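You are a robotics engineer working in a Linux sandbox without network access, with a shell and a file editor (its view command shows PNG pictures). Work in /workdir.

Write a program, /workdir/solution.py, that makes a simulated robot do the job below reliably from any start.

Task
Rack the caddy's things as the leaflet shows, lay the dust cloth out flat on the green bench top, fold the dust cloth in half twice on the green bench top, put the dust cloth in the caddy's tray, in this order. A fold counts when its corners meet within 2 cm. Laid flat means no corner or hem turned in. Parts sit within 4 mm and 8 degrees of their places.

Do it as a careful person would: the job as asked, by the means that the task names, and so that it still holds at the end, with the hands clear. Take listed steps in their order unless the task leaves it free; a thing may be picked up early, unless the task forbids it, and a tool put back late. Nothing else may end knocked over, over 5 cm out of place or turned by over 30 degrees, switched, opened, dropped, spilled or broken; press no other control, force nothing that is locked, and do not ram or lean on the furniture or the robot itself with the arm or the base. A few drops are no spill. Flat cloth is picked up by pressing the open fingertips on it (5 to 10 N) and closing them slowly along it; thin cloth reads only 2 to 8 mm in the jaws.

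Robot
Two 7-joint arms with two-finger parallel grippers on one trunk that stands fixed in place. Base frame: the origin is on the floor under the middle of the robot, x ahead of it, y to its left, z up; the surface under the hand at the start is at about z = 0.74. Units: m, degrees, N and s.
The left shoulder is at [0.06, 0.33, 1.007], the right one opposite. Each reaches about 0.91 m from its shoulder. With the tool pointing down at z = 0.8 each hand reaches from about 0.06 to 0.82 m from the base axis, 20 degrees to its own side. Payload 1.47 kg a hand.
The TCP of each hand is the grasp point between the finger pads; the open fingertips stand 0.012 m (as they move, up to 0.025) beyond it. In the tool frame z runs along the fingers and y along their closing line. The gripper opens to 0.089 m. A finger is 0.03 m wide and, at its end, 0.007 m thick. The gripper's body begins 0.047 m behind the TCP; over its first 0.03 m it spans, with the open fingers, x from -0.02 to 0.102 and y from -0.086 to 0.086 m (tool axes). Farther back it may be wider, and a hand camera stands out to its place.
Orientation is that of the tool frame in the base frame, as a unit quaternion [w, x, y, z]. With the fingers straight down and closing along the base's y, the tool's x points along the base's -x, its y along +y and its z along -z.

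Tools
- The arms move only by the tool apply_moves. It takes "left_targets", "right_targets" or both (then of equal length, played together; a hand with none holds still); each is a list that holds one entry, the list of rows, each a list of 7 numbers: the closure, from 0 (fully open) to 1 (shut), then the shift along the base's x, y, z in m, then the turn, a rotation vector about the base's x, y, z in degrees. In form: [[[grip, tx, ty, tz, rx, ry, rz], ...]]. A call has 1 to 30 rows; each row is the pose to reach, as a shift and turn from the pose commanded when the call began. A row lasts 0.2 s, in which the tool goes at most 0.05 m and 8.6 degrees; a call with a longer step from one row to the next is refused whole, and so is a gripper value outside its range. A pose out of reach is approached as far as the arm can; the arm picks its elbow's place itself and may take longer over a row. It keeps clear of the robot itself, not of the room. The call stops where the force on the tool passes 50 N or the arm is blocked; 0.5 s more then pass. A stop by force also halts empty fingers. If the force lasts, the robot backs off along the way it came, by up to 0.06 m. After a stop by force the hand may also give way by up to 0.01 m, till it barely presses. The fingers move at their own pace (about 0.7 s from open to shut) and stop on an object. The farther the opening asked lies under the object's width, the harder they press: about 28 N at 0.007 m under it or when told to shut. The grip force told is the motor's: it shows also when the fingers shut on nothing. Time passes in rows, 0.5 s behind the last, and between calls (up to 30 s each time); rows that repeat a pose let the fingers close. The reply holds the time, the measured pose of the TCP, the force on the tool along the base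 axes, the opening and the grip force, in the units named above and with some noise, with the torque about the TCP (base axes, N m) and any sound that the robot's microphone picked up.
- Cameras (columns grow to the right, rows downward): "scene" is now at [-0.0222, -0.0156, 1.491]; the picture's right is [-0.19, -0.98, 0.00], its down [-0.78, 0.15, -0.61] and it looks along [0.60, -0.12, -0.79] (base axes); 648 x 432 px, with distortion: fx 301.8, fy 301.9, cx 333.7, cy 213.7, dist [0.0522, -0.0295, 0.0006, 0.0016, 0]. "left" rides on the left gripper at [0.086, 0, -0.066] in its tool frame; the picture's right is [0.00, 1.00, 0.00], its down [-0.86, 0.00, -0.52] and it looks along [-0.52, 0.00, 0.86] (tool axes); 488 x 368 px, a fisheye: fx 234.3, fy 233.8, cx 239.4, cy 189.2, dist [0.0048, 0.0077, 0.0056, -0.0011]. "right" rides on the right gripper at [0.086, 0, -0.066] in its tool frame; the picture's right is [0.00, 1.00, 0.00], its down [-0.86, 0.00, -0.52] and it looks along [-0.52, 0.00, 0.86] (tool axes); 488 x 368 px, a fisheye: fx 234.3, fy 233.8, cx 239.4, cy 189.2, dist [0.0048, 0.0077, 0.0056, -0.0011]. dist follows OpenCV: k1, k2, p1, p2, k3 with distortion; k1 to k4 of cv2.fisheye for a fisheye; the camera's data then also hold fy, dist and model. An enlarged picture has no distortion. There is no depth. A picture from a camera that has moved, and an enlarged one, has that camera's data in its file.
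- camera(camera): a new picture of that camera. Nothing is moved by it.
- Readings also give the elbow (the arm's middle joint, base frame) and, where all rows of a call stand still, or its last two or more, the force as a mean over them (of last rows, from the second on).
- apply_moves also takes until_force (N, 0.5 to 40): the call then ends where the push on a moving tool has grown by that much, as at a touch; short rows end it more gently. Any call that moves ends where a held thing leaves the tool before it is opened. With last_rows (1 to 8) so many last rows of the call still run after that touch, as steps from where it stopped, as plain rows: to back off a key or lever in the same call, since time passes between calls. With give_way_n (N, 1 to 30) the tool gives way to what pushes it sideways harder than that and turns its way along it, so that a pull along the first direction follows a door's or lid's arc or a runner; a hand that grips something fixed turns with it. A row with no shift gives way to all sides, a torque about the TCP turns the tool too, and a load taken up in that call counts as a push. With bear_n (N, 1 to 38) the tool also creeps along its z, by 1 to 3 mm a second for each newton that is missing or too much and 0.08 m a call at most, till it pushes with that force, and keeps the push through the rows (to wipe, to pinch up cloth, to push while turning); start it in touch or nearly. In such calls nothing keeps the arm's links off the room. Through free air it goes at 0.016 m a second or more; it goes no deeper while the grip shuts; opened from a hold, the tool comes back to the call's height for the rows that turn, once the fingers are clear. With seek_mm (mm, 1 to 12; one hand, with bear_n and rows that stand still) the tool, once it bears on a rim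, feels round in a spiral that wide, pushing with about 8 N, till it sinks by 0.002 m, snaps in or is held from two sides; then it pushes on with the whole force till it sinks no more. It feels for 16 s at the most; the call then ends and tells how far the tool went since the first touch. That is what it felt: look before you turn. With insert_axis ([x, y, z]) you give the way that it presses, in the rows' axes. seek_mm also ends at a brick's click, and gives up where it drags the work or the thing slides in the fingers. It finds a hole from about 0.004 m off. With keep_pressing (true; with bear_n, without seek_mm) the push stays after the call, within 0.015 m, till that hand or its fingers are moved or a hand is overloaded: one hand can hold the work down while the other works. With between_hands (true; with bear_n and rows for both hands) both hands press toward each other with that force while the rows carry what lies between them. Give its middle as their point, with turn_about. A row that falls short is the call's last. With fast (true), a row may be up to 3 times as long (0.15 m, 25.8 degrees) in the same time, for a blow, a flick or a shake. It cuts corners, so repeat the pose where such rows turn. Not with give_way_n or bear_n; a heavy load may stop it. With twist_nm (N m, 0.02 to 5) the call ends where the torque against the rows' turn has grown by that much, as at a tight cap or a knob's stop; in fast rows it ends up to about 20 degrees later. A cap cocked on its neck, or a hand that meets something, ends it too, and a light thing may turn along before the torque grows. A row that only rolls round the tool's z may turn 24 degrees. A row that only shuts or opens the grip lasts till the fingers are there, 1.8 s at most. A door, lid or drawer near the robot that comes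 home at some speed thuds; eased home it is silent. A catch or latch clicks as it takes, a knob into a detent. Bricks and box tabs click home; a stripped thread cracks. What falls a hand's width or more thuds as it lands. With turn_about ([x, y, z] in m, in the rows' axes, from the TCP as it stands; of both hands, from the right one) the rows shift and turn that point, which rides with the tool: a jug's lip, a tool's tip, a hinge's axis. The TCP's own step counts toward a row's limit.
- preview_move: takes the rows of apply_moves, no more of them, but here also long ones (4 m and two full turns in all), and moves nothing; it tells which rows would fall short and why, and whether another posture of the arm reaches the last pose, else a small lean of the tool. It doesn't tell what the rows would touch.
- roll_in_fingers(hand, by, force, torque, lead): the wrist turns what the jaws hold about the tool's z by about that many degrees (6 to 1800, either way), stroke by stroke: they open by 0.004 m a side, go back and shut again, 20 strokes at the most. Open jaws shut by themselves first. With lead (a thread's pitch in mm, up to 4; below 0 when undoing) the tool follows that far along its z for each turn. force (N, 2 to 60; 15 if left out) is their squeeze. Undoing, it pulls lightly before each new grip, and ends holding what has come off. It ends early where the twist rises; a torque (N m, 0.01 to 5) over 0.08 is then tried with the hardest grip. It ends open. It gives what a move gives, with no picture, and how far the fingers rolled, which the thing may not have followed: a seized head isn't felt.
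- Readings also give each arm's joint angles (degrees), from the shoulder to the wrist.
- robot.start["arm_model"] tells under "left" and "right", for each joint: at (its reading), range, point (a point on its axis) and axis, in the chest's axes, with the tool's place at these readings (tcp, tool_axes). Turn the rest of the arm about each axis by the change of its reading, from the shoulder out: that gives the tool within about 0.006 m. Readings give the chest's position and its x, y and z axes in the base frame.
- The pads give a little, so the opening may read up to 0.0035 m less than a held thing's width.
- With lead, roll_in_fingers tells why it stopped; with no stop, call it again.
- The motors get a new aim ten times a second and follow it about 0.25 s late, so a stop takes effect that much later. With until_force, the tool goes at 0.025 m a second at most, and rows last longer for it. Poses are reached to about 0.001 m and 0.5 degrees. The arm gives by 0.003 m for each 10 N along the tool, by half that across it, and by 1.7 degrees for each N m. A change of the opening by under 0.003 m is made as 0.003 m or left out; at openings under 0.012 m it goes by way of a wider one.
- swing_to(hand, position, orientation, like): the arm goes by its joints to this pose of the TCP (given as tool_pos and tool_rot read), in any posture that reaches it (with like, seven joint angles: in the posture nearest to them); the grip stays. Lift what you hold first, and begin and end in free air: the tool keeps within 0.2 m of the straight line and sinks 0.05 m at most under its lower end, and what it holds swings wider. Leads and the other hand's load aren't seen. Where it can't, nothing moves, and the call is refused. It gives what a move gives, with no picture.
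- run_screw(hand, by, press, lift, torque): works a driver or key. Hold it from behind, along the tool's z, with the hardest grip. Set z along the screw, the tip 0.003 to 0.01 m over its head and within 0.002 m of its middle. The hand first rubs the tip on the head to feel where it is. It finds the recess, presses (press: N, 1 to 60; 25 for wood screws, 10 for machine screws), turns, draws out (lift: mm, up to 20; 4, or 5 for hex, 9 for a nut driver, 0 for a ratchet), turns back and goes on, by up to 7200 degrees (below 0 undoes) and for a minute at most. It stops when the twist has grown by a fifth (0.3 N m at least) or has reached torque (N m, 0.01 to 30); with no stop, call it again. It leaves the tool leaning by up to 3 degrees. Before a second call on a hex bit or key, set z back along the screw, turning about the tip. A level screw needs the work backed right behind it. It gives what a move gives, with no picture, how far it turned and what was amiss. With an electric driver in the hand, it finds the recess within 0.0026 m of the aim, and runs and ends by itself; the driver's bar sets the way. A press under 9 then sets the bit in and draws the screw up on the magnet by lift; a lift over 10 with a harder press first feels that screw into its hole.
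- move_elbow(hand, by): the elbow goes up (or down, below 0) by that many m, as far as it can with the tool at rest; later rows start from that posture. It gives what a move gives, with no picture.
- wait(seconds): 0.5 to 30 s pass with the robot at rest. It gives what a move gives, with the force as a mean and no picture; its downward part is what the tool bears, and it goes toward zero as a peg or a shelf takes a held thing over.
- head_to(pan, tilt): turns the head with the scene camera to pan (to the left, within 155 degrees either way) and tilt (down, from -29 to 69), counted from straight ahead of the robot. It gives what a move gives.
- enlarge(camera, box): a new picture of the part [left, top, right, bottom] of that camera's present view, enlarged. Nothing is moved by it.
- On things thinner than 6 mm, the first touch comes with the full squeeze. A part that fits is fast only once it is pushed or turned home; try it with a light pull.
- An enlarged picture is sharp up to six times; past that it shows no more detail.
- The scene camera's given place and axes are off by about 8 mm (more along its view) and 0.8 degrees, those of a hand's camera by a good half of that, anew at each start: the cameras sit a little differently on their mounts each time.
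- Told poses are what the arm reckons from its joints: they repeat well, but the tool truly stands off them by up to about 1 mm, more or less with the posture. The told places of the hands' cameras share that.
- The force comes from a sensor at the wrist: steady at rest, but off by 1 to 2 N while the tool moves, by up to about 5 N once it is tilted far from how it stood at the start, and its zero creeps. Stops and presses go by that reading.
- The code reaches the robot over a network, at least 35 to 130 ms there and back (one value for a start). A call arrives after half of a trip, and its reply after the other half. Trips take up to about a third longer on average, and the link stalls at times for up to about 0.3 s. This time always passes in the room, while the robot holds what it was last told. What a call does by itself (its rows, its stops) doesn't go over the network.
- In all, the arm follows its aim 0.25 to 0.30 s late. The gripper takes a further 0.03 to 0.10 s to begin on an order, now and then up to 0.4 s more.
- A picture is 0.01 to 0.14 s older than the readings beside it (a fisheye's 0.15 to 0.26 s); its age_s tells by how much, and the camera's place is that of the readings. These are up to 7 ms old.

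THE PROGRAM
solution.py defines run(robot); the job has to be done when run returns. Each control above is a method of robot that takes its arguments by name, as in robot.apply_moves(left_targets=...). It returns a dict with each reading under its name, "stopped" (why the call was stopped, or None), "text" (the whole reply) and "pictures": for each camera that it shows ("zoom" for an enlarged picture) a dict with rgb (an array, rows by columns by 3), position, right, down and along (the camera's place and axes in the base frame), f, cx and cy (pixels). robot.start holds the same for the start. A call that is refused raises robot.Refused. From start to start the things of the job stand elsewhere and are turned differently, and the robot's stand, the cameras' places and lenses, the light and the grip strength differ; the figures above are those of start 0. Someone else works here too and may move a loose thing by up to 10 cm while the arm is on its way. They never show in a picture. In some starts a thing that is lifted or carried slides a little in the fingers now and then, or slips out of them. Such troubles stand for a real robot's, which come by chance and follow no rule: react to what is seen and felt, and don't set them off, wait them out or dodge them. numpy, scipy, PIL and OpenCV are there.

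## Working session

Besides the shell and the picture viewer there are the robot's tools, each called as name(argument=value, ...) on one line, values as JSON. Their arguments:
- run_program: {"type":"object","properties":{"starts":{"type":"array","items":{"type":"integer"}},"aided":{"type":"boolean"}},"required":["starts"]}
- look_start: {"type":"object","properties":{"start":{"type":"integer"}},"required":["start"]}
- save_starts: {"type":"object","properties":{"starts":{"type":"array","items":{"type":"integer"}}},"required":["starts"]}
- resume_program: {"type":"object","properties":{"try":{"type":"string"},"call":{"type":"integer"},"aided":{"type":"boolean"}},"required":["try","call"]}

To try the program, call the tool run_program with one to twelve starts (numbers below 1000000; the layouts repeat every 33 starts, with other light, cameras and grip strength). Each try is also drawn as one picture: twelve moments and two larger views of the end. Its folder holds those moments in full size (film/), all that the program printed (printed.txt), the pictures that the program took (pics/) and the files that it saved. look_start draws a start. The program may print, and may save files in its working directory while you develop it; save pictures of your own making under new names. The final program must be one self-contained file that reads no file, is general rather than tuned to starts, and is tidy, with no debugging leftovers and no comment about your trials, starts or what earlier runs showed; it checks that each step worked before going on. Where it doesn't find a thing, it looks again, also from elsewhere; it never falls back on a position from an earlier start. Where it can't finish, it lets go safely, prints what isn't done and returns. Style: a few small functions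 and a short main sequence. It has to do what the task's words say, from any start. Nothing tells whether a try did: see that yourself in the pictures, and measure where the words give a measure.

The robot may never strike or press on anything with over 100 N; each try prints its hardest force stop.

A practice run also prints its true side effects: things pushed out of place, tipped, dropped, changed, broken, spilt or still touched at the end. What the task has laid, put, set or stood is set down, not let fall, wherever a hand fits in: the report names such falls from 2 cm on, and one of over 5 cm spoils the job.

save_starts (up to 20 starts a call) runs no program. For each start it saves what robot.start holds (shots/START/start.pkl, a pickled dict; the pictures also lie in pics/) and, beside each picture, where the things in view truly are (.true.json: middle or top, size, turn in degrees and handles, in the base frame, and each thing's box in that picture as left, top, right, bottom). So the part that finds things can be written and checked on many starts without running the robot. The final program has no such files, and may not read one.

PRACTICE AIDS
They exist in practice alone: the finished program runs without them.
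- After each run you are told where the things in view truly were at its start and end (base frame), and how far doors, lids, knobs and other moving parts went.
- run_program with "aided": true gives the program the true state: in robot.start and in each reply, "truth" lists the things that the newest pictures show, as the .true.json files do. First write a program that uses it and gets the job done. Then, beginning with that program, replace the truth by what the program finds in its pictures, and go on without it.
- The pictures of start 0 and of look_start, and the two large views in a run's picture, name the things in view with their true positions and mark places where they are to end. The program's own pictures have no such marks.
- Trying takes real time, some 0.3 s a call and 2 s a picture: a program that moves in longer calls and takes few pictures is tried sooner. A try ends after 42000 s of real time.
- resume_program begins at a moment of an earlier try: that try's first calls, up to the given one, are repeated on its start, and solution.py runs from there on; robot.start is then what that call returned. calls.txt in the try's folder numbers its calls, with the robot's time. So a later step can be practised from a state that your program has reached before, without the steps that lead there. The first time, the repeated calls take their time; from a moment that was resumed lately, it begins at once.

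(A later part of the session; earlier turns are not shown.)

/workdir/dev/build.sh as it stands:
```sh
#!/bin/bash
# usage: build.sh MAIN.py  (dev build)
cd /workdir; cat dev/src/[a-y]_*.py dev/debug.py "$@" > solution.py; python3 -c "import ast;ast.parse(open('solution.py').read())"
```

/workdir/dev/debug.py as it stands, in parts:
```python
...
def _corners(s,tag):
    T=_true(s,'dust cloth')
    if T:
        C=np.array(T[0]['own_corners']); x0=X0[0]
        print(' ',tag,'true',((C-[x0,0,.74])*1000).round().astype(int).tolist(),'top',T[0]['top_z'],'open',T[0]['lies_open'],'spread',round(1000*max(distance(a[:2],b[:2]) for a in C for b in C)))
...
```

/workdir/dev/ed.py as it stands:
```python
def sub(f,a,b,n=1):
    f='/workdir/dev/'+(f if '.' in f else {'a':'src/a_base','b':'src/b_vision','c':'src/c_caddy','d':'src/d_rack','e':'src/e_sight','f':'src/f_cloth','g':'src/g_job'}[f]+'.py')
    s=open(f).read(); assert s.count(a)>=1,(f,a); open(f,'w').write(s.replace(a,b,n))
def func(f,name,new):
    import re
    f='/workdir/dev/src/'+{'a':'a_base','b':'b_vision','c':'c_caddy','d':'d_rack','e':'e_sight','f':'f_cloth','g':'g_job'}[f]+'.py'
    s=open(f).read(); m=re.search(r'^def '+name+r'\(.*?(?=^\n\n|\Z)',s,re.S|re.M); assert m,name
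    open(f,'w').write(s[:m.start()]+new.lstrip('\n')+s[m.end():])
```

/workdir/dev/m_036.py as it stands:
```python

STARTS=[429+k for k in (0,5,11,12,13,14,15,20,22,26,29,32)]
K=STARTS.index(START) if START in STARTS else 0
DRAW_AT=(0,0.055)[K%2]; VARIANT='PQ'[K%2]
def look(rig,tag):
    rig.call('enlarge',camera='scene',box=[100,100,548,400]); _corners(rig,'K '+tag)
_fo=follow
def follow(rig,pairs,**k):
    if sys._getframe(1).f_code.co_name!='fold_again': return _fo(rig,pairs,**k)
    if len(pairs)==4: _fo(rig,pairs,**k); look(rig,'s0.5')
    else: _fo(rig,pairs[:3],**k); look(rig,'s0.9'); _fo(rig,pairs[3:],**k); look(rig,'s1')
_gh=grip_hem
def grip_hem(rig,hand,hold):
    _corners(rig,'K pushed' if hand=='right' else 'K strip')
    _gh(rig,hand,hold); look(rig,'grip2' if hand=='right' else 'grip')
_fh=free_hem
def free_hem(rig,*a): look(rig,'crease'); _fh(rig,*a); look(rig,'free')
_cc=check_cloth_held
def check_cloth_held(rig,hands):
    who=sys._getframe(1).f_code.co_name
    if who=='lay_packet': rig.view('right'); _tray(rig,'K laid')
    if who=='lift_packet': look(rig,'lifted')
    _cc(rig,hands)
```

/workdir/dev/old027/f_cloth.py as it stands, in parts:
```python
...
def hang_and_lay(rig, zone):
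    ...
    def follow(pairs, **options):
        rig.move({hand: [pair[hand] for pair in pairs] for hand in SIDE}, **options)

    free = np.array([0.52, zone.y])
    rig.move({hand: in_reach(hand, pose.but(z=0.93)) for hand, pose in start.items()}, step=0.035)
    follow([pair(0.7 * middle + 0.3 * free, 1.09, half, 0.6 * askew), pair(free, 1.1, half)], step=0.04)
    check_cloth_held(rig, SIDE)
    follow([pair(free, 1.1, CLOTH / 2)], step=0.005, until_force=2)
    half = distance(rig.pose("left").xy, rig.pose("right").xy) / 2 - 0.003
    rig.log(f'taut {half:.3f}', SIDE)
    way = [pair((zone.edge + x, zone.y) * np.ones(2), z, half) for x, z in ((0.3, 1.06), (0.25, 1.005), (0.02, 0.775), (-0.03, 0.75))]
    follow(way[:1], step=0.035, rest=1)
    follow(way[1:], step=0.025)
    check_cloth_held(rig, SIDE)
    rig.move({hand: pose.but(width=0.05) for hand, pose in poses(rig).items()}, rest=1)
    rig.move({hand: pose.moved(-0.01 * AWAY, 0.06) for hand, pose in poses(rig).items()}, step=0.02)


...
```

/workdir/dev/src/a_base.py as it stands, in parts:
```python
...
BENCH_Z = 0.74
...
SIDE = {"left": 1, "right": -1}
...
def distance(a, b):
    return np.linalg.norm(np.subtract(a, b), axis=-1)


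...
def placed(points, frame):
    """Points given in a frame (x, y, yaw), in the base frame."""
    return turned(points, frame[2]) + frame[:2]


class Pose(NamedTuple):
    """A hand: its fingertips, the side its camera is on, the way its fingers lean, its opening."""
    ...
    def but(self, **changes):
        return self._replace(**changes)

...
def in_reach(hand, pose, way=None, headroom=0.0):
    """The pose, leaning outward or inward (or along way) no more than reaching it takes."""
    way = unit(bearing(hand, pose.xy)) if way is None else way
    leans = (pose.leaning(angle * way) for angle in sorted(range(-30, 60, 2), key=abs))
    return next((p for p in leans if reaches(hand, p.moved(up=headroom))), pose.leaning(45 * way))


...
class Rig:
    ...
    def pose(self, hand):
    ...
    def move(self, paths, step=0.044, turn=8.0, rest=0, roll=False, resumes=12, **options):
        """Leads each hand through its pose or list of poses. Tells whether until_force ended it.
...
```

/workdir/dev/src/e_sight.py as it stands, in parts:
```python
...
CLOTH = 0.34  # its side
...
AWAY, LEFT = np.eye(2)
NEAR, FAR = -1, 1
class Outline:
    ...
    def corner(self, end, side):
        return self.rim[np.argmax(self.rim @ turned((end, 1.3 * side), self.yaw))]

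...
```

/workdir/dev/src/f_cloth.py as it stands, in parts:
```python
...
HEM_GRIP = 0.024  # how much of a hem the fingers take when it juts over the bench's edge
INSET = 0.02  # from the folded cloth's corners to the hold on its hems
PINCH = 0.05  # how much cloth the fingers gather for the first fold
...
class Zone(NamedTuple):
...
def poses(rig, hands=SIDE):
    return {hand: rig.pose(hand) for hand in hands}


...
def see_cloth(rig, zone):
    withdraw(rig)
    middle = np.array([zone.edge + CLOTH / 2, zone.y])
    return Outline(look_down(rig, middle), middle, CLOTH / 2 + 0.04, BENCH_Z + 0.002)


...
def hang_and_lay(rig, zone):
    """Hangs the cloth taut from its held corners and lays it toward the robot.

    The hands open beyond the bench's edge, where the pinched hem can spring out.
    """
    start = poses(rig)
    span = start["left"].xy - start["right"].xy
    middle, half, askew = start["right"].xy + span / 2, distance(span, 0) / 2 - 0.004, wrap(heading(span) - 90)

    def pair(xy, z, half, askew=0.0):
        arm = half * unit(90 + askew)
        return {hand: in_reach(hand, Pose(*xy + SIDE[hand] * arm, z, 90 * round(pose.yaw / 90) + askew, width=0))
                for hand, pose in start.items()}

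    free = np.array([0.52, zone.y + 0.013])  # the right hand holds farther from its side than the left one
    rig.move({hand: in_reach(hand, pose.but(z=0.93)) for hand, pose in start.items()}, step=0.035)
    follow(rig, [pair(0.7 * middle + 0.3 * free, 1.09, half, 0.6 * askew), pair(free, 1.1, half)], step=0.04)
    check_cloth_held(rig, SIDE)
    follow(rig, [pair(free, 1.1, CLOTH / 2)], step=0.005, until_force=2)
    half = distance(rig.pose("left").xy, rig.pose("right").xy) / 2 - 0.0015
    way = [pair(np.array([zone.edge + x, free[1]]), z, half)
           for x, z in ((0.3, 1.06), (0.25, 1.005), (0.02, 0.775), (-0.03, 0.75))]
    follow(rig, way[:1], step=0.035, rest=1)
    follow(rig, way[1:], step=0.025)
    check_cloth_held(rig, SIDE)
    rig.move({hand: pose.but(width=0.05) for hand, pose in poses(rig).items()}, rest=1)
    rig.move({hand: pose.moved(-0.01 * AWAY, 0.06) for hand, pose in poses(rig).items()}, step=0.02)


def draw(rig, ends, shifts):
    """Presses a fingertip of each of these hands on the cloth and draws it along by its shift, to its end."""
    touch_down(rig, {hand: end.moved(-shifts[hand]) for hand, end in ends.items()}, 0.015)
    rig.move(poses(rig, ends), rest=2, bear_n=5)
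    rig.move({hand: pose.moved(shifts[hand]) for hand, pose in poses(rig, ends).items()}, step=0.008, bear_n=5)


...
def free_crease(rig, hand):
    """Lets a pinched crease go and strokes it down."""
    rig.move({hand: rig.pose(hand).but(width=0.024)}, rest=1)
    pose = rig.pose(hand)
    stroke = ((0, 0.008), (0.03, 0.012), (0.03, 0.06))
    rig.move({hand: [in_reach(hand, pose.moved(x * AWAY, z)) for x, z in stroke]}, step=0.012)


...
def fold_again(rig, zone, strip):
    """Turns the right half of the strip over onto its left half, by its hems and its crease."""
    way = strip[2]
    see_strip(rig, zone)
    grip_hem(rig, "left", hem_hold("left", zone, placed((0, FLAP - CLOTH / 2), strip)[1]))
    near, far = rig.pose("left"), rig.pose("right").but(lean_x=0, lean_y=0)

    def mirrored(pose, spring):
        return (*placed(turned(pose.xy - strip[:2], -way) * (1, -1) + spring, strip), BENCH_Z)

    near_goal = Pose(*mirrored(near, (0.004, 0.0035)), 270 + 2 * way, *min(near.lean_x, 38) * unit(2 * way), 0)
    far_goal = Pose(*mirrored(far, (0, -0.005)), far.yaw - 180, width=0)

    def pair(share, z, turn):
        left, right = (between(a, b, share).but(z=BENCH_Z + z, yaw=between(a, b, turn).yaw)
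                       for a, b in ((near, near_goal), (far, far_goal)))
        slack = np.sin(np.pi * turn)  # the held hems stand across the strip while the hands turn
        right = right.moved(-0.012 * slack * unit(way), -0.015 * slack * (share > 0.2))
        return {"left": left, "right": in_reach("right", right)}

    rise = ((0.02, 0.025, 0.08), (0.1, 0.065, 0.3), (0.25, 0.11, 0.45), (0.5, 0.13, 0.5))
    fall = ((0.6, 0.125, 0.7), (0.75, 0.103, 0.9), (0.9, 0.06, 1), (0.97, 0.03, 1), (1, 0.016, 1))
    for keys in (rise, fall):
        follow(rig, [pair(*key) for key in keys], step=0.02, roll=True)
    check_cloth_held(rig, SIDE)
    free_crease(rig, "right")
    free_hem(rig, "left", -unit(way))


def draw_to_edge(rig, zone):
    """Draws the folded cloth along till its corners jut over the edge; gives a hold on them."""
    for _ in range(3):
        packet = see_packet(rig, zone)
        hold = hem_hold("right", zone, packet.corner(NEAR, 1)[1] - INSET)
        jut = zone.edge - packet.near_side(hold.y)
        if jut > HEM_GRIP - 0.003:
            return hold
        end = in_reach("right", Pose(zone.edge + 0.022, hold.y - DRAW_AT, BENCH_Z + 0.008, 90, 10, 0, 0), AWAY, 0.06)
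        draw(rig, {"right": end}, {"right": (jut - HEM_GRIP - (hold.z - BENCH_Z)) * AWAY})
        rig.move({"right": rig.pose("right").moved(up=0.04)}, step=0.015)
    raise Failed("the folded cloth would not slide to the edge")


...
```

View /tmp/a.png

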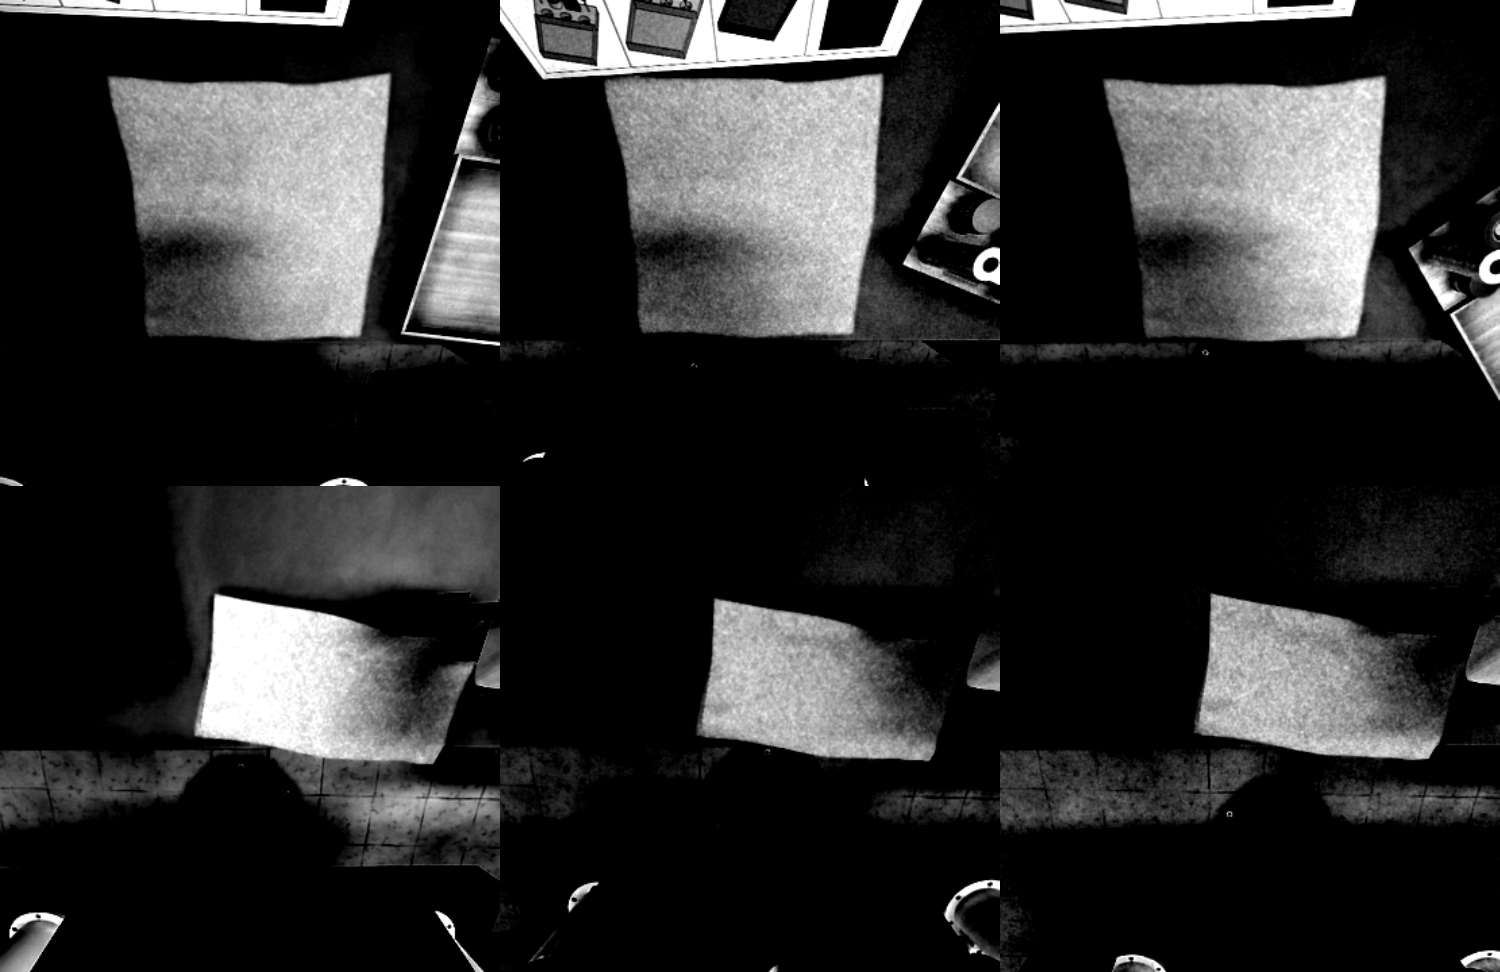

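```bash
cd /workdir/dev; cat > l.py <<'EOF'
from ed import *
sub('f','zone.y + 0.013])  # the right','zone.y + 0.01])  # the right')
sub('f','rig.pose("right").xy) / 2 - 0.0015\n','rig.pose("right").xy) / 2 - 0.003\n')
sub('f','mirrored(near, (0.004, 0.0035))','mirrored(near, (0.005, 0.0005))')
sub('f','INSET = 0.02 ','INSET = 0.03 ')
sub('f','hold.y - DRAW_AT','hold.y - 0.015')
EOF
python3 l.py; python3 - <<'EOF'
s=open('/workdir/dev/m_036.py').read()
s=s.replace("429+k for k in (0,5,11,12,13,14,15,20,22,26,29,32)","462+k for k in (5,11,12,13,14,15,19,23,24,26,28,31)").replace("DRAW_AT=(0,0.055)[K%2]; VARIANT='PQ'[K%2]","VARIANT='NSL'[K%3]")
s+='''
_sc=spread_cloth
def spread_cloth(rig,zone):
    o=_sc(rig,zone)
    if VARIANT!='S': return o
    ends={hand:in_reach(hand,Pose(*o.corner(NEAR,side)+(0.026,-side*0.018),BENCH_Z+0.004,-90*side,0,0,0),AWAY,0.06) for hand,side in SIDE.items()}
    draw(rig,ends,{hand:0.008*side*LEFT for hand,side in SIDE.items()}); look(rig,'stretched')
    o=see_cloth(rig,zone); _corners(rig,'K stretch2')
    return o
def fold_once(rig, zone):
    start, hang, askew = poses(rig), (CLOTH - PINCH) / 2, -7
    half = distance(start["left"].xy, start["right"].xy) / 2
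    dy=0.02*(VARIANT=='L')
    def pair(x, z, yaw, y=0):
        middle = (zone.edge + x - 0.007, zone.y+y, yaw)
        return {hand: in_reach(hand, Pose(*placed((0, side * half), middle), BENCH_Z + z, yaw - 90 * side, width=0))
                for hand, side in SIDE.items()}
    rig.move({hand: in_reach(hand, pose.but(z=BENCH_Z + hang + 0.025)) for hand, pose in start.items()}, step=0.02)
    rig.move(pair(-0.025, hang + 0.02, 0,dy), step=0.025, rest=1); look(rig,'hang')
    follow(rig, [pair(-0.022, hang - 0.03, 0,dy), pair(0.03, hang - 0.045, 0,dy*.75)],step=0.02); look(rig,'touch')
    follow(rig, [pair(hang - 0.045, 0.04, askew,dy*.25), pair(hang, 0.012, askew)], step=0.02); look(rig,'lay1')
    check_cloth_held(rig, SIDE)
    free_crease(rig, "left")
    return np.r_[placed((-hang - 0.003, 0), (zone.edge + hang - 0.007, zone.y, askew)), askew]
'''
open('/workdir/dev/m_037.py','w').write(s)
EOF
cd ..; dev/build.sh dev/m_037.py
```

```text
(no output)
```

run_program(starts=[467,473,474,475,476,477,481,485,486,488,490,493], aided=true)

```text
start 467: the program ran to its end; ended at 502 s after 278 calls; force stops 0; side effects: none; picture: runs/037_start467/film.png
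truly, at the start (base frame, m): blue tester pot middle [0.785, -0.399, 0.774], turned 158.0 degrees; green tester pot middle [0.731, -0.534, 0.774], turned 158.0 degrees; red tester pot middle [0.595, -0.481, 0.774], turned 158.0 degrees; roller sleeve middle [0.622, -0.413, 0.796], turned 68.0 degrees; roller sleeve middle [0.649, -0.345, 0.796], turned 68.0 degrees; yellow edging tape middle [0.675, -0.477, 0.758], turned 68.0 degrees; purple edging tape middle [0.705, -0.402, 0.758], turned 68.0 degrees; sanding sponge middle [0.758, -0.467, 0.783], turned -22.0 degrees; dust cloth middle [0.604, 0.392, 0.757], its own corners [[0.714, 0.502, 0.745], [0.504, 0.492, 0.745], [0.481, 0.29, 0.755], [0.708, 0.293, 0.745]], 42% lying open; green bench top top [0.671, 0.03, 0.74], turned -90.0 degrees; cloth tray middle [0.604, 0.389, 0.748], turned -88.0 degrees; leaflet middle [0.799, 0.004, 0.873], turned -86.0 degrees
truly, at the end (base frame, m): blue tester pot middle [0.524, -0.448, 0.774], turned 75.0 degrees; green tester pot middle [0.548, -0.381, 0.774], turned 85.0 degrees; red tester pot middle [0.572, -0.314, 0.774], turned 96.0 degrees; roller sleeve middle [0.527, -0.278, 0.816], turned 72.0 degrees; roller sleeve middle [0.465, -0.447, 0.816], turned 70.0 degrees; yellow edging tape middle [0.483, -0.396, 0.778], turned 117.0 degrees; purple edging tape middle [0.483, -0.396, 0.802], turned 90.0 degrees; sanding sponge middle [0.505, -0.335, 0.783], turned 70.0 degrees; dust cloth middle [0.7, -0.43, 0.754], its own corners [[0.795, -0.377, 0.747], [0.784, -0.373, 0.749], [0.788, -0.377, 0.749], [0.794, -0.381, 0.751]], 25% lying open; green bench top top [0.671, 0.03, 0.74], turned -90.0 degrees; caddy's tray top [0.687, -0.431, 0.746], turned 70.0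 degrees

start 473: the program ran to its end; ended at 523 s after 289 calls; force stops 0; side effects: none; picture: runs/037_start473/film.png
truly, at the start (base frame, m): blue tester pot middle [0.413, -0.173, 0.774], turned -38.0 degrees; green tester pot middle [0.502, -0.058, 0.774], turned -38.0 degrees; red tester pot middle [0.617, -0.147, 0.774], turned -38.0 degrees; roller sleeve middle [0.573, -0.205, 0.796], turned -128.0 degrees; roller sleeve middle [0.528, -0.262, 0.796], turned -128.0 degrees; yellow edging tape middle [0.539, -0.128, 0.758], turned -128.0 degrees; purple edging tape middle [0.49, -0.192, 0.758], turned -128.0 degrees; sanding sponge middle [0.457, -0.116, 0.783], turned 142.0 degrees; dust cloth middle [0.618, 0.216, 0.757], its own corners [[0.719, 0.336, 0.745], [0.51, 0.308, 0.745], [0.504, 0.105, 0.755], [0.731, 0.127, 0.745]], 42% lying open; green bench top top [0.671, -0.02, 0.74], turned -90.0 degrees; caddy's tray top [0.515, -0.16, 0.746], turned -128.0 degrees; cloth tray middle [0.619, 0.214, 0.748], turned -84.0 degrees; paint caddy middle [0.56, -0.195, 0.775], turned -128.0 degrees
truly, at the end (base frame, m): blue tester pot middle [0.684, -0.197, 0.774], turned 47.0 degrees; green tester pot middle [0.641, -0.256, 0.774], turned 46.0 degrees; red tester pot middle [0.599, -0.314, 0.774], turned 2.0 degrees; roller sleeve middle [0.633, -0.361, 0.816], turned -135.0 degrees; roller sleeve middle [0.739, -0.215, 0.816], turned -130.0 degrees; yellow edging tape middle [0.707, -0.26, 0.778], turned -151.0 degrees; purple edging tape middle [0.707, -0.259, 0.802], turned -131.0 degrees; sanding sponge middle [0.667, -0.312, 0.783], turned 54.0 degrees; dust cloth middle [0.529, -0.145, 0.754], its own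 corners [[0.492, -0.044, 0.747], [0.487, -0.054, 0.749], [0.493, -0.043, 0.748], [0.503, -0.047, 0.75]], 25% lying open; green bench top top [0.671, -0.02, 0.74], turned -90.0 degrees; caddy's tray top [0.522, -0.168, 0.746], turned -126.0 degrees

start 474: the program ran to its end; ended at 495 s after 268 calls; force stops 0; side effects: none; picture: runs/037_start474/film.png
truly, at the start (base frame, m): blue tester pot middle [0.621, -0.763, 0.774], turned 63.0 degrees; green tester pot middle [0.491, -0.697, 0.774], turned 63.0 degrees; red tester pot middle [0.556, -0.567, 0.774], turned 63.0 degrees; roller sleeve middle [0.621, -0.599, 0.796], turned -27.0 degrees; roller sleeve middle [0.687, -0.632, 0.796], turned -27.0 degrees; yellow edging tape middle [0.553, -0.647, 0.758], turned -27.0 degrees; purple edging tape middle [0.625, -0.683, 0.758], turned -27.0 degrees; sanding sponge middle [0.556, -0.73, 0.783], turned -117.0 degrees; dust cloth middle [0.605, 0.166, 0.757], its own corners [[0.709, 0.282, 0.745], [0.499, 0.261, 0.745], [0.487, 0.057, 0.755], [0.714, 0.072, 0.745]], 42% lying open; green bench top top [0.721, -0.12, 0.74], turned -90.0 degrees; caddy's tray top [0.589, -0.665, 0.746], turned -27.0 degrees; cloth tray middle [0.605, 0.163, 0.748], turned -85.0 degrees; leaflet middle [0.867, -0.013, 0.873], turned -91.0 degrees
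truly, at the end (base frame, m): blue tester pot middle [0.585, -0.501, 0.774], turned -24.0 degrees; green tester pot middle [0.651, -0.531, 0.774], turned -17.0 degrees; red tester pot middle [0.716, -0.563, 0.774], turned 39.0 degrees; roller sleeve middle [0.594, -0.443, 0.816], turned -25.0 degrees; roller sleeve middle [0.756, -0.52, 0.816], turned -25.0 degrees; yellow edging tape middle [0.642, -0.465, 0.778], turned 25.0 degrees; purple edging tape middle [0.642, -0.465, 0.802], turned -4.0 degrees; sanding sponge middle [0.702, -0.492, 0.783], turned -25.0 degrees; dust cloth middle [0.593, -0.654, 0.754], its own corners [[0.552, -0.555, 0.747], [0.545, -0.563, 0.749], [0.542, -0.567, 0.751], [0.551, -0.567, 0.755]], 24% lying open; green bench top top [0.721, -0.12, 0.74], turned -90.0 degrees; caddy's tray top [0.588, -0.665, 0.746], turned -25.0 degrees

start 475: the program ran to its end; ended at 760 s after 370 calls; force stops 0; side effects: none; picture: runs/037_start475/film.png
truly, at the start (base frame, m): blue tester pot middle [0.576, -0.315, 0.774], turned -71.0 degrees; green tester pot middle [0.714, -0.267, 0.774], turned -71.0 degrees; red tester pot middle [0.762, -0.405, 0.774], turned -71.0 degrees; roller sleeve middle [0.693, -0.429, 0.796], turned -161.0 degrees; roller sleeve middle [0.624, -0.453, 0.796], turned -161.0 degrees; yellow edging tape middle [0.707, -0.347, 0.758], turned -161.0 degrees; purple edging tape middle [0.631, -0.373, 0.758], turned -161.0 degrees; sanding sponge middle [0.645, -0.291, 0.783], turned 109.0 degrees; dust cloth middle [0.717, 0.252, 0.757], its own corners [[0.839, 0.35, 0.745], [0.629, 0.364, 0.745], [0.583, 0.165, 0.755], [0.81, 0.142, 0.745]], 43% lying open; green bench top top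 [0.821, -0.02, 0.74], turned -90.0 degrees; caddy's tray top [0.669, -0.36, 0.746], turned -161.0 degrees; cloth tray middle [0.717, 0.25, 0.748], turned -95.0 degrees; paint caddy middle [0.688, -0.414, 0.775], turned -161.0 degrees
truly, at the end (base frame, m): blue tester pot middle [0.79, -0.477, 0.774], turned -81.0 degrees; green tester pot middle [0.722, -0.502, 0.774], turned 90.0 degrees; red tester pot middle [0.654, -0.526, 0.774], turned -31.0 degrees; roller sleeve middle [0.826, -0.523, 0.816], turned -165.0 degrees; roller sleeve middle [0.657, -0.584, 0.816], turned -160.0 degrees; yellow edging tape middle [0.775, -0.543, 0.778], turned 168.0 degrees; purple edging tape middle [0.775, -0.542, 0.802], turned -170.0 degrees; sanding sponge middle [0.713, -0.565, 0.783], turned 19.0 degrees; dust cloth middle [0.683, -0.36, 0.755], its own corners [[0.72, -0.256, 0.747], [0.71, -0.26, 0.749], [0.714, -0.255, 0.75], [0.714, -0.259, 0.752]], 24% lying open; green bench top top [0.821, -0.02, 0.74], turned -90.0 degrees; caddy's tray top [0.672, -0.363, 0.746], turned -160.0 degrees

start 476: the program ran to its end; ended at 482 s after 255 calls; force stops 0; side effects: none; picture: runs/037_start476/film.png
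truly, at the start (base frame, m): blue tester pot middle [0.634, -0.597, 0.774], turned 94.0 degrees; green tester pot middle [0.488, -0.607, 0.774], turned 94.0 degrees; red tester pot middle [0.478, -0.462, 0.774], turned 94.0 degrees; roller sleeve middle [0.551, -0.457, 0.796], turned 4.0 degrees; roller sleeve middle [0.624, -0.452, 0.796], turned 4.0 degrees; yellow edging tape middle [0.516, -0.532, 0.758], turned 4.0 degrees; purple edging tape middle [0.596, -0.527, 0.758], turned 4.0 degrees; sanding sponge middle [0.561, -0.602, 0.783], turned -86.0 degrees; dust cloth middle [0.44, 0.289, 0.757], its own corners [[0.544, 0.405, 0.745], [0.335, 0.383, 0.745], [0.323, 0.18, 0.755], [0.55, 0.196, 0.745]], 43% lying open; green bench top top [0.571, 0.03, 0.74], turned -90.0 degrees; caddy's tray top [0.556, -0.53, 0.746], turned 4.0 degrees; leaflet middle [0.72, 0.08, 0.873], turned -94.0 degrees; cloth tray middle [0.441, 0.286, 0.748], turned -85.0 degrees; paint caddy middle [0.552, -0.473, 0.775], turned 4.0 degrees
truly, at the end (base frame, m): blue tester pot middle [0.475, -0.388, 0.774], turned 2.0 degrees; green tester pot middle [0.547, -0.384, 0.774], turned 12.0 degrees; red tester pot middle [0.619, -0.379, 0.774], turned 67.0 degrees; roller sleeve middle [0.452, -0.333, 0.816], turned 2.0 degrees; roller sleeve middle [0.632, -0.321, 0.816], turned 2.0 degrees; yellow edging tape middle [0.506, -0.33, 0.778], turned 52.0 degrees; purple edging tape middle [0.507, -0.33, 0.802], turned 23.0 degrees; sanding sponge middle [0.573, -0.326, 0.783], turned -177.0 degrees; dust cloth middle [0.543, -0.533, 0.756], its own corners [[0.446, -0.469, 0.753], [0.449, -0.493, 0.747], [0.462, -0.46, 0.748], [0.465, -0.49, 0.769]], 24% lying open; green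 bench top top [0.571, 0.03, 0.74], turned -90.0 degrees; caddy's tray top [0.556, -0.53, 0.746], turned 4.0 degrees

start 477: the program ran to its end; ended at 597 s after 320 calls; force stops 0; side effects: none; picture: runs/037_start477/film.png
truly, at the start (base frame, m): blue tester pot middle [0.752, -0.393, 0.774], turned -179.0 degrees; green tester pot middle [0.754, -0.539, 0.774], turned -179.0 degrees; red tester pot middle [0.608, -0.541, 0.774], turned -179.0 degrees; roller sleeve middle [0.607, -0.468, 0.796], turned 91.0 degrees; roller sleeve middle [0.606, -0.395, 0.796], turned 91.0 degrees; yellow edging tape middle [0.681, -0.507, 0.758], turned 91.0 degrees; purple edging tape middle [0.679, -0.427, 0.758], turned 91.0 degrees; sanding sponge middle [0.753, -0.466, 0.783], turned 1.0 degrees; dust cloth middle [0.623, 0.201, 0.757], its own corners [[0.721, 0.322, 0.745], [0.513, 0.29, 0.745], [0.511, 0.086, 0.755], [0.737, 0.114, 0.745]], 43% lying open; green bench top top [0.771, -0.12, 0.74], turned -90.0 degrees; caddy's tray top [0.68, -0.467, 0.746], turned 91.0 degrees; paint caddy middle [0.623, -0.468, 0.775], turned 91.0 degrees; cloth tray middle [0.623, 0.198, 0.748], turned -82.0 degrees
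truly, at the end (base frame, m): blue tester pot middle [0.527, -0.541, 0.774], turned -76.0 degrees; green tester pot middle [0.526, -0.47, 0.774], turned -96.0 degrees; red tester pot middle [0.524, -0.398, 0.774], turned -134.0 degrees; roller sleeve middle [0.468, -0.381, 0.816], turned 90.0 degrees; roller sleeve middle [0.473, -0.56, 0.816], turned 90.0 degrees; yellow edging tape middle [0.472, -0.507, 0.778], turned 60.0 degrees; purple edging tape middle [0.472, -0.507, 0.802], turned 85.0 degrees; sanding sponge middle [0.468, -0.441, 0.783], turned -89.0 degrees; dust cloth middle [0.686, -0.464, 0.756], its own corners [[0.756, -0.382, 0.747], [0.746, -0.384, 0.749], [0.749, -0.386, 0.751], [0.755, -0.394, 0.754]], 23% lying open; green bench top top [0.771, -0.12, 0.74], turned -90.0 degrees; caddy's tray top [0.674, -0.467, 0.746], turned 91.0 degrees

start 481: the program ran to its end; ended at 536 s after 276 calls; force stops 0; side effects: none; picture: runs/037_start481/film.png
truly, at the start (base frame, m): blue tester pot middle [0.523, -0.328, 0.774], turned -118.0 degrees; green tester pot middle [0.652, -0.396, 0.774], turned -118.0 degrees; red tester pot middle [0.584, -0.525, 0.774], turned -118.0 degrees; roller sleeve middle [0.52, -0.491, 0.796], turned 152.0 degrees; roller sleeve middle [0.455, -0.457, 0.796], turned 152.0 degrees; yellow edging tape middle [0.589, -0.445, 0.758], turned 152.0 degrees; purple edging tape middle [0.518, -0.408, 0.758], turned 152.0 degrees; sanding sponge middle [0.588, -0.362, 0.783], turned 62.0 degrees; dust cloth middle [0.611, 0.32, 0.757], its own corners [[0.735, 0.415, 0.745], [0.525, 0.434, 0.745], [0.475, 0.236, 0.755], [0.701, 0.208, 0.745]], 43% lying open; green bench top top [0.771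, -0.02, 0.74], turned -90.0 degrees; caddy's tray top [0.554, -0.427, 0.746], turned 152.0 degrees; paint caddy middle [0.527, -0.477, 0.775], turned 152.0 degrees
truly, at the end (base frame, m): blue tester pot middle [0.549, -0.592, 0.774], turned -25.0 degrees; green tester pot middle [0.486, -0.557, 0.774], turned -115.0 degrees; red tester pot middle [0.422, -0.523, 0.774], turned -116.0 degrees; roller sleeve middle [0.379, -0.564, 0.816], turned 155.0 degrees; roller sleeve middle [0.538, -0.649, 0.816], turned 155.0 degrees; yellow edging tape middle [0.492, -0.624, 0.778], turned 124.0 degrees; purple edging tape middle [0.491, -0.624, 0.802], turned 144.0 degrees; sanding sponge middle [0.433, -0.593, 0.783], turned -28.0 degrees; dust cloth middle [0.558, -0.42, 0.754], its own corners [[0.521, -0.32, 0.747], [0.516, -0.327, 0.749], [0.514, -0.326, 0.751], [0.528, -0.321, 0.751]], 25% lying open; green bench top top [0.771, -0.02, 0.74], turned -90.0 degrees; caddy's tray top [0.554, -0.427, 0.746], turned 152.0 degrees

start 485: the program ran to its end; ended at 585 s after 320 calls; force stops 0; side effects: none; picture: runs/037_start485/film.png
truly, at the start (base frame, m): blue tester pot middle [0.721, -0.531, 0.774], turned 70.0 degrees; green tester pot middle [0.584, -0.481, 0.774], turned 70.0 degrees; red tester pot middle [0.634, -0.344, 0.774], turned 70.0 degrees; roller sleeve middle [0.702, -0.369, 0.796], turned -20.0 degrees; roller sleeve middle [0.771, -0.394, 0.796], turned -20.0 degrees; yellow edging tape middle [0.64, -0.424, 0.758], turned -20.0 degrees; purple edging tape middle [0.715, -0.451, 0.758], turned -20.0 degrees; sanding sponge middle [0.653, -0.506, 0.783], turned -110.0 degrees; dust cloth middle [0.64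, 0.154, 0.757], its own corners [[0.772, 0.237, 0.745], [0.564, 0.274, 0.745], [0.498, 0.081, 0.755], [0.721, 0.034, 0.745]], 43% lying open; green bench top top [0.771, -0.12, 0.74], turned -90.0 degrees; caddy's tray top [0.678, -0.438, 0.746], turned -20.0 degrees; cloth tray middle [0.64, 0.151, 0.748], turned -101.0 degrees; paint caddy middle [0.697, -0.384, 0.775], turned -20.0 degrees
truly, at the end (base frame, m): blue tester pot middle [0.656, -0.278, 0.774], turned -19.0 degrees; green tester pot middle [0.724, -0.303, 0.774], turned -15.0 degrees; red tester pot middle [0.794, -0.328, 0.774], turned 39.0 degrees; roller sleeve middle [0.659, -0.219, 0.816], turned -22.0 degrees; roller sleeve middle [0.829, -0.281, 0.816], turned -16.0 degrees; yellow edging tape middle [0.71, -0.237, 0.778], turned 26.0 degrees; purple edging tape middle [0.711, -0.237, 0.802], turned -2.0 degrees; sanding sponge middle [0.771, -0.26, 0.783], turned -20.0 degrees; dust cloth middle [0.679, -0.43, 0.751], its own corners [[0.623, -0.331, 0.747], [0.62, -0.34, 0.749], [0.625, -0.331, 0.749], [0.625, -0.338, 0.752]], 27% lying open; green bench top top [0.771, -0.12, 0.74], turned -90.0 degrees; caddy's tray top [0.675, -0.44, 0.746], turned -20.0 degrees

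start 486: the program ran to its end; ended at 499 s after 271 calls; force stops 0; side effects: none; picture: runs/037_start486/film.png
truly, at the start (base frame, m): blue tester pot middle [0.62, -0.74, 0.774], turned 59.0 degrees; green tester pot middle [0.495, -0.665, 0.774], turned 59.0 degrees; red tester pot middle [0.57, -0.54, 0.774], turned 59.0 degrees; roller sleeve middle [0.632, -0.577, 0.796], turned -31.0 degrees; roller sleeve middle [0.695, -0.615, 0.796], turned -31.0 degrees; yellow edging tape middle [0.56, -0.619, 0.758], turned -31.0 degrees; purple edging tape middle [0.629, -0.661, 0.758], turned -31.0 degrees; sanding sponge middle [0.557, -0.703, 0.783], turned -121.0 degrees; dust cloth middle [0.733, 0.254, 0.757], its own corners [[0.849, 0.359, 0.745], [0.639, 0.36, 0.745], [0.605, 0.159, 0.755], [0.833, 0.15, 0.745]], 42% lying open; green bench top top [0.771, -0.12, 0.74], turned -90.0 degrees; caddy's tray top [0.595, -0.64, 0.746], turned -31.0 degrees
truly, at the end (base frame, m): blue tester pot middle [0.602, -0.476, 0.774], turned -28.0 degrees; green tester pot middle [0.665, -0.51, 0.774], turned -18.0 degrees; red tester pot middle [0.728, -0.548, 0.774], turned 36.0 degrees; roller sleeve middle [0.614, -0.419, 0.816], turned -28.0 degrees; roller sleeve middle [0.771, -0.507, 0.816], turned -27.0 degrees; yellow edging tape middle [0.661, -0.444, 0.778], turned 17.0 degrees; purple edging tape middle [0.661, -0.444, 0.802], turned -13.0 degrees; sanding sponge middle [0.719, -0.475, 0.783], turned -29.0 degrees; dust cloth middle [0.599, -0.62, 0.757], its own corners [[0.565, -0.524, 0.747], [0.561, -0.534, 0.749], [0.556, -0.526, 0.75], [0.561, -0.525, 0.754]], 23% lying open; green bench top top [0.771, -0.12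, 0.74], turned -90.0 degrees; caddy's tray top [0.594, -0.64, 0.746], turned -29.0 degrees

start 488: the program ran to its end; ended at 533 s after 278 calls; force stops 0; side effects: none; picture: runs/037_start488/film.png
truly, at the start (base frame, m): blue tester pot middle [0.507, -0.251, 0.774], turned 4.0 degrees; green tester pot middle [0.496, -0.105, 0.774], turned 4.0 degrees; red tester pot middle [0.642, -0.095, 0.774], turned 4.0 degrees; roller sleeve middle [0.647, -0.168, 0.796], turned -86.0 degrees; roller sleeve middle [0.652, -0.24, 0.796], turned -86.0 degrees; yellow edging tape middle [0.571, -0.133, 0.758], turned -86.0 degrees; purple edging tape middle [0.577, -0.213, 0.758], turned -86.0 degrees; sanding sponge middle [0.501, -0.178, 0.783], turned -176.0 degrees; dust cloth middle [0.643, 0.312, 0.757], its own corners [[0.699, 0.457, 0.745], [0.51, 0.363, 0.745], [0.571, 0.168, 0.755], [0.778, 0.263, 0.745]], 43% lying open; green bench top top [0.721, 0.03, 0.74], turned -90.0 degrees; caddy's tray top [0.574, -0.173, 0.746], turned -86.0 degrees; cloth tray middle [0.644, 0.31, 0.748], turned -65.0 degrees
truly, at the end (base frame, m): blue tester pot middle [0.71, -0.091, 0.774], turned 101.0 degrees; green tester pot middle [0.719, -0.162, 0.774], turned 90.0 degrees; red tester pot middle [0.724, -0.234, 0.774], turned 87.0 degrees; roller sleeve middle [0.763, -0.067, 0.816], turned -81.0 degrees; roller sleeve middle [0.783, -0.245, 0.816], turned -80.0 degrees; yellow edging tape middle [0.77, -0.121, 0.778], turned -108.0 degrees; purple edging tape middle [0.77, -0.121, 0.802], turned -92.0 degrees; sanding sponge middle [0.778, -0.186, 0.783], turned -84.0 degrees; dust cloth middle [0.573, -0.167, 0.753], its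 own corners [[0.483, -0.105, 0.747], [0.485, -0.113, 0.749], [0.482, -0.109, 0.75], [0.488, -0.11, 0.753]], 25% lying open; green bench top top [0.721, 0.03, 0.74], turned -90.0 degrees; caddy's tray top [0.571, -0.178, 0.746], turned -84.0 degrees

start 490: the program ran to its end; ended at 478 s after 260 calls; force stops 0; side effects: none; picture: runs/037_start490/film.png
truly, at the start (base frame, m): blue tester pot middle [0.708, -0.55, 0.774], turned 101.0 degrees; green tester pot middle [0.565, -0.579, 0.774], turned 101.0 degrees; red tester pot middle [0.536, -0.435, 0.774], turned 101.0 degrees; roller sleeve middle [0.608, -0.421, 0.796], turned 11.0 degrees; roller sleeve middle [0.68, -0.407, 0.796], turned 11.0 degrees; yellow edging tape middle [0.583, -0.501, 0.758], turned 11.0 degrees; purple edging tape middle [0.662, -0.485, 0.758], turned 11.0 degrees; sanding sponge middle [0.637, -0.564, 0.783], turned -79.0 degrees; dust cloth middle [0.626, 0.422, 0.757], its own corners [[0.735, 0.534, 0.745], [0.525, 0.522, 0.745], [0.504, 0.319, 0.755], [0.732, 0.325, 0.745]], 43% lying open; green bench top top [0.721, 0.08, 0.74], turned -90.0 degrees; caddy's tray top [0.622, -0.493, 0.746], turned 11.0 degrees; paint caddy middle [0.611, -0.437, 0.775], turned 11.0 degrees; leaflet middle [0.828, 0.054, 0.873], turned -102.0 degrees; cloth tray middle [0.626, 0.42, 0.748], turned -88.0 degrees
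truly, at the end (base frame, m): blue tester pot middle [0.522, -0.363, 0.774], turned 13.0 degrees; green tester pot middle [0.592, -0.349, 0.774], turned 23.0 degrees; red tester pot middle [0.663, -0.336, 0.774], turned 78.0 degrees; roller sleeve middle [0.495, -0.311, 0.816], turned 13.0 degrees; roller sleeve middle [0.671, -0.276, 0.816], turned 13.0 degrees; yellow edging tape middle [0.546, -0.3, 0.778], turned 58.0 degrees; purple edging tape middle [0.546, -0.3, 0.802], turned 29.0 degrees; sanding sponge middle [0.611, -0.287, 0.783], turned 12.0 degrees; dust cloth middle [0.62, -0.48, 0.753], its own corners [[0.524, -0.429, 0.747], [0.526, -0.436, 0.749], [0.527, -0.434, 0.75], [0.532, -0.426, 0.752]], 25% lying open; green bench top top [0.721, 0.08, 0.74], turned -90.0 degrees; caddy's tray top [0.622, -0.493, 0.746], turned 11.0 degrees

start 493: the program ran to its end; ended at 563 s after 299 calls; force stops 0; side effects: none; picture: runs/037_start493/film.png
truly, at the start (base frame, m): blue tester pot middle [0.532, -0.045, 0.774], turned -59.0 degrees; green tester pot middle [0.657, 0.03, 0.774], turned -59.0 degrees; red tester pot middle [0.733, -0.095, 0.774], turned -59.0 degrees; roller sleeve middle [0.67, -0.132, 0.796], turned -149.0 degrees; roller sleeve middle [0.608, -0.17, 0.796], turned -149.0 degrees; yellow edging tape middle [0.667, -0.049, 0.758], turned -149.0 degrees; purple edging tape middle [0.598, -0.091, 0.758], turned -149.0 degrees; sanding sponge middle [0.595, -0.008, 0.783], turned 121.0 degrees; dust cloth middle [0.641, 0.324, 0.757], its own corners [[0.728, 0.454, 0.745], [0.523, 0.403, 0.745], [0.54, 0.2, 0.755], [0.763, 0.247, 0.745]], 43% lying open; green bench top top [0.771, 0.03, 0.74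], turned -90.0 degrees; caddy's tray top [0.632, -0.07, 0.746], turned -149.0 degrees; cloth tray middle [0.642, 0.322, 0.748], turned -77.0 degrees; paint caddy middle [0.662, -0.119, 0.775], turned -149.0 degrees
truly, at the end (base frame, m): blue tester pot middle [0.762, -0.175, 0.774], turned 19.0 degrees; green tester pot middle [0.698, -0.209, 0.774], turned 12.0 degrees; red tester pot middle [0.634, -0.242, 0.774], turned -11.0 degrees; roller sleeve middle [0.644, -0.299, 0.816], turned -156.0 degrees; roller sleeve middle [0.804, -0.217, 0.816], turned -152.0 degrees; yellow edging tape middle [0.756, -0.242, 0.778], turned 174.0 degrees; purple edging tape middle [0.756, -0.242, 0.802], turned -162.0 degrees; sanding sponge middle [0.697, -0.273, 0.783], turned 27.0 degrees; dust cloth middle [0.648, -0.063, 0.753], its own corners [[0.68, 0.042, 0.747], [0.672, 0.037, 0.749], [0.673, 0.038, 0.75], [0.682, 0.039, 0.752]], 25% lying open; green bench top top [0.771, 0.03, 0.74], turned -90.0 degrees; caddy's tray top [0.631, -0.077, 0.746], turned -153.0 degrees
```

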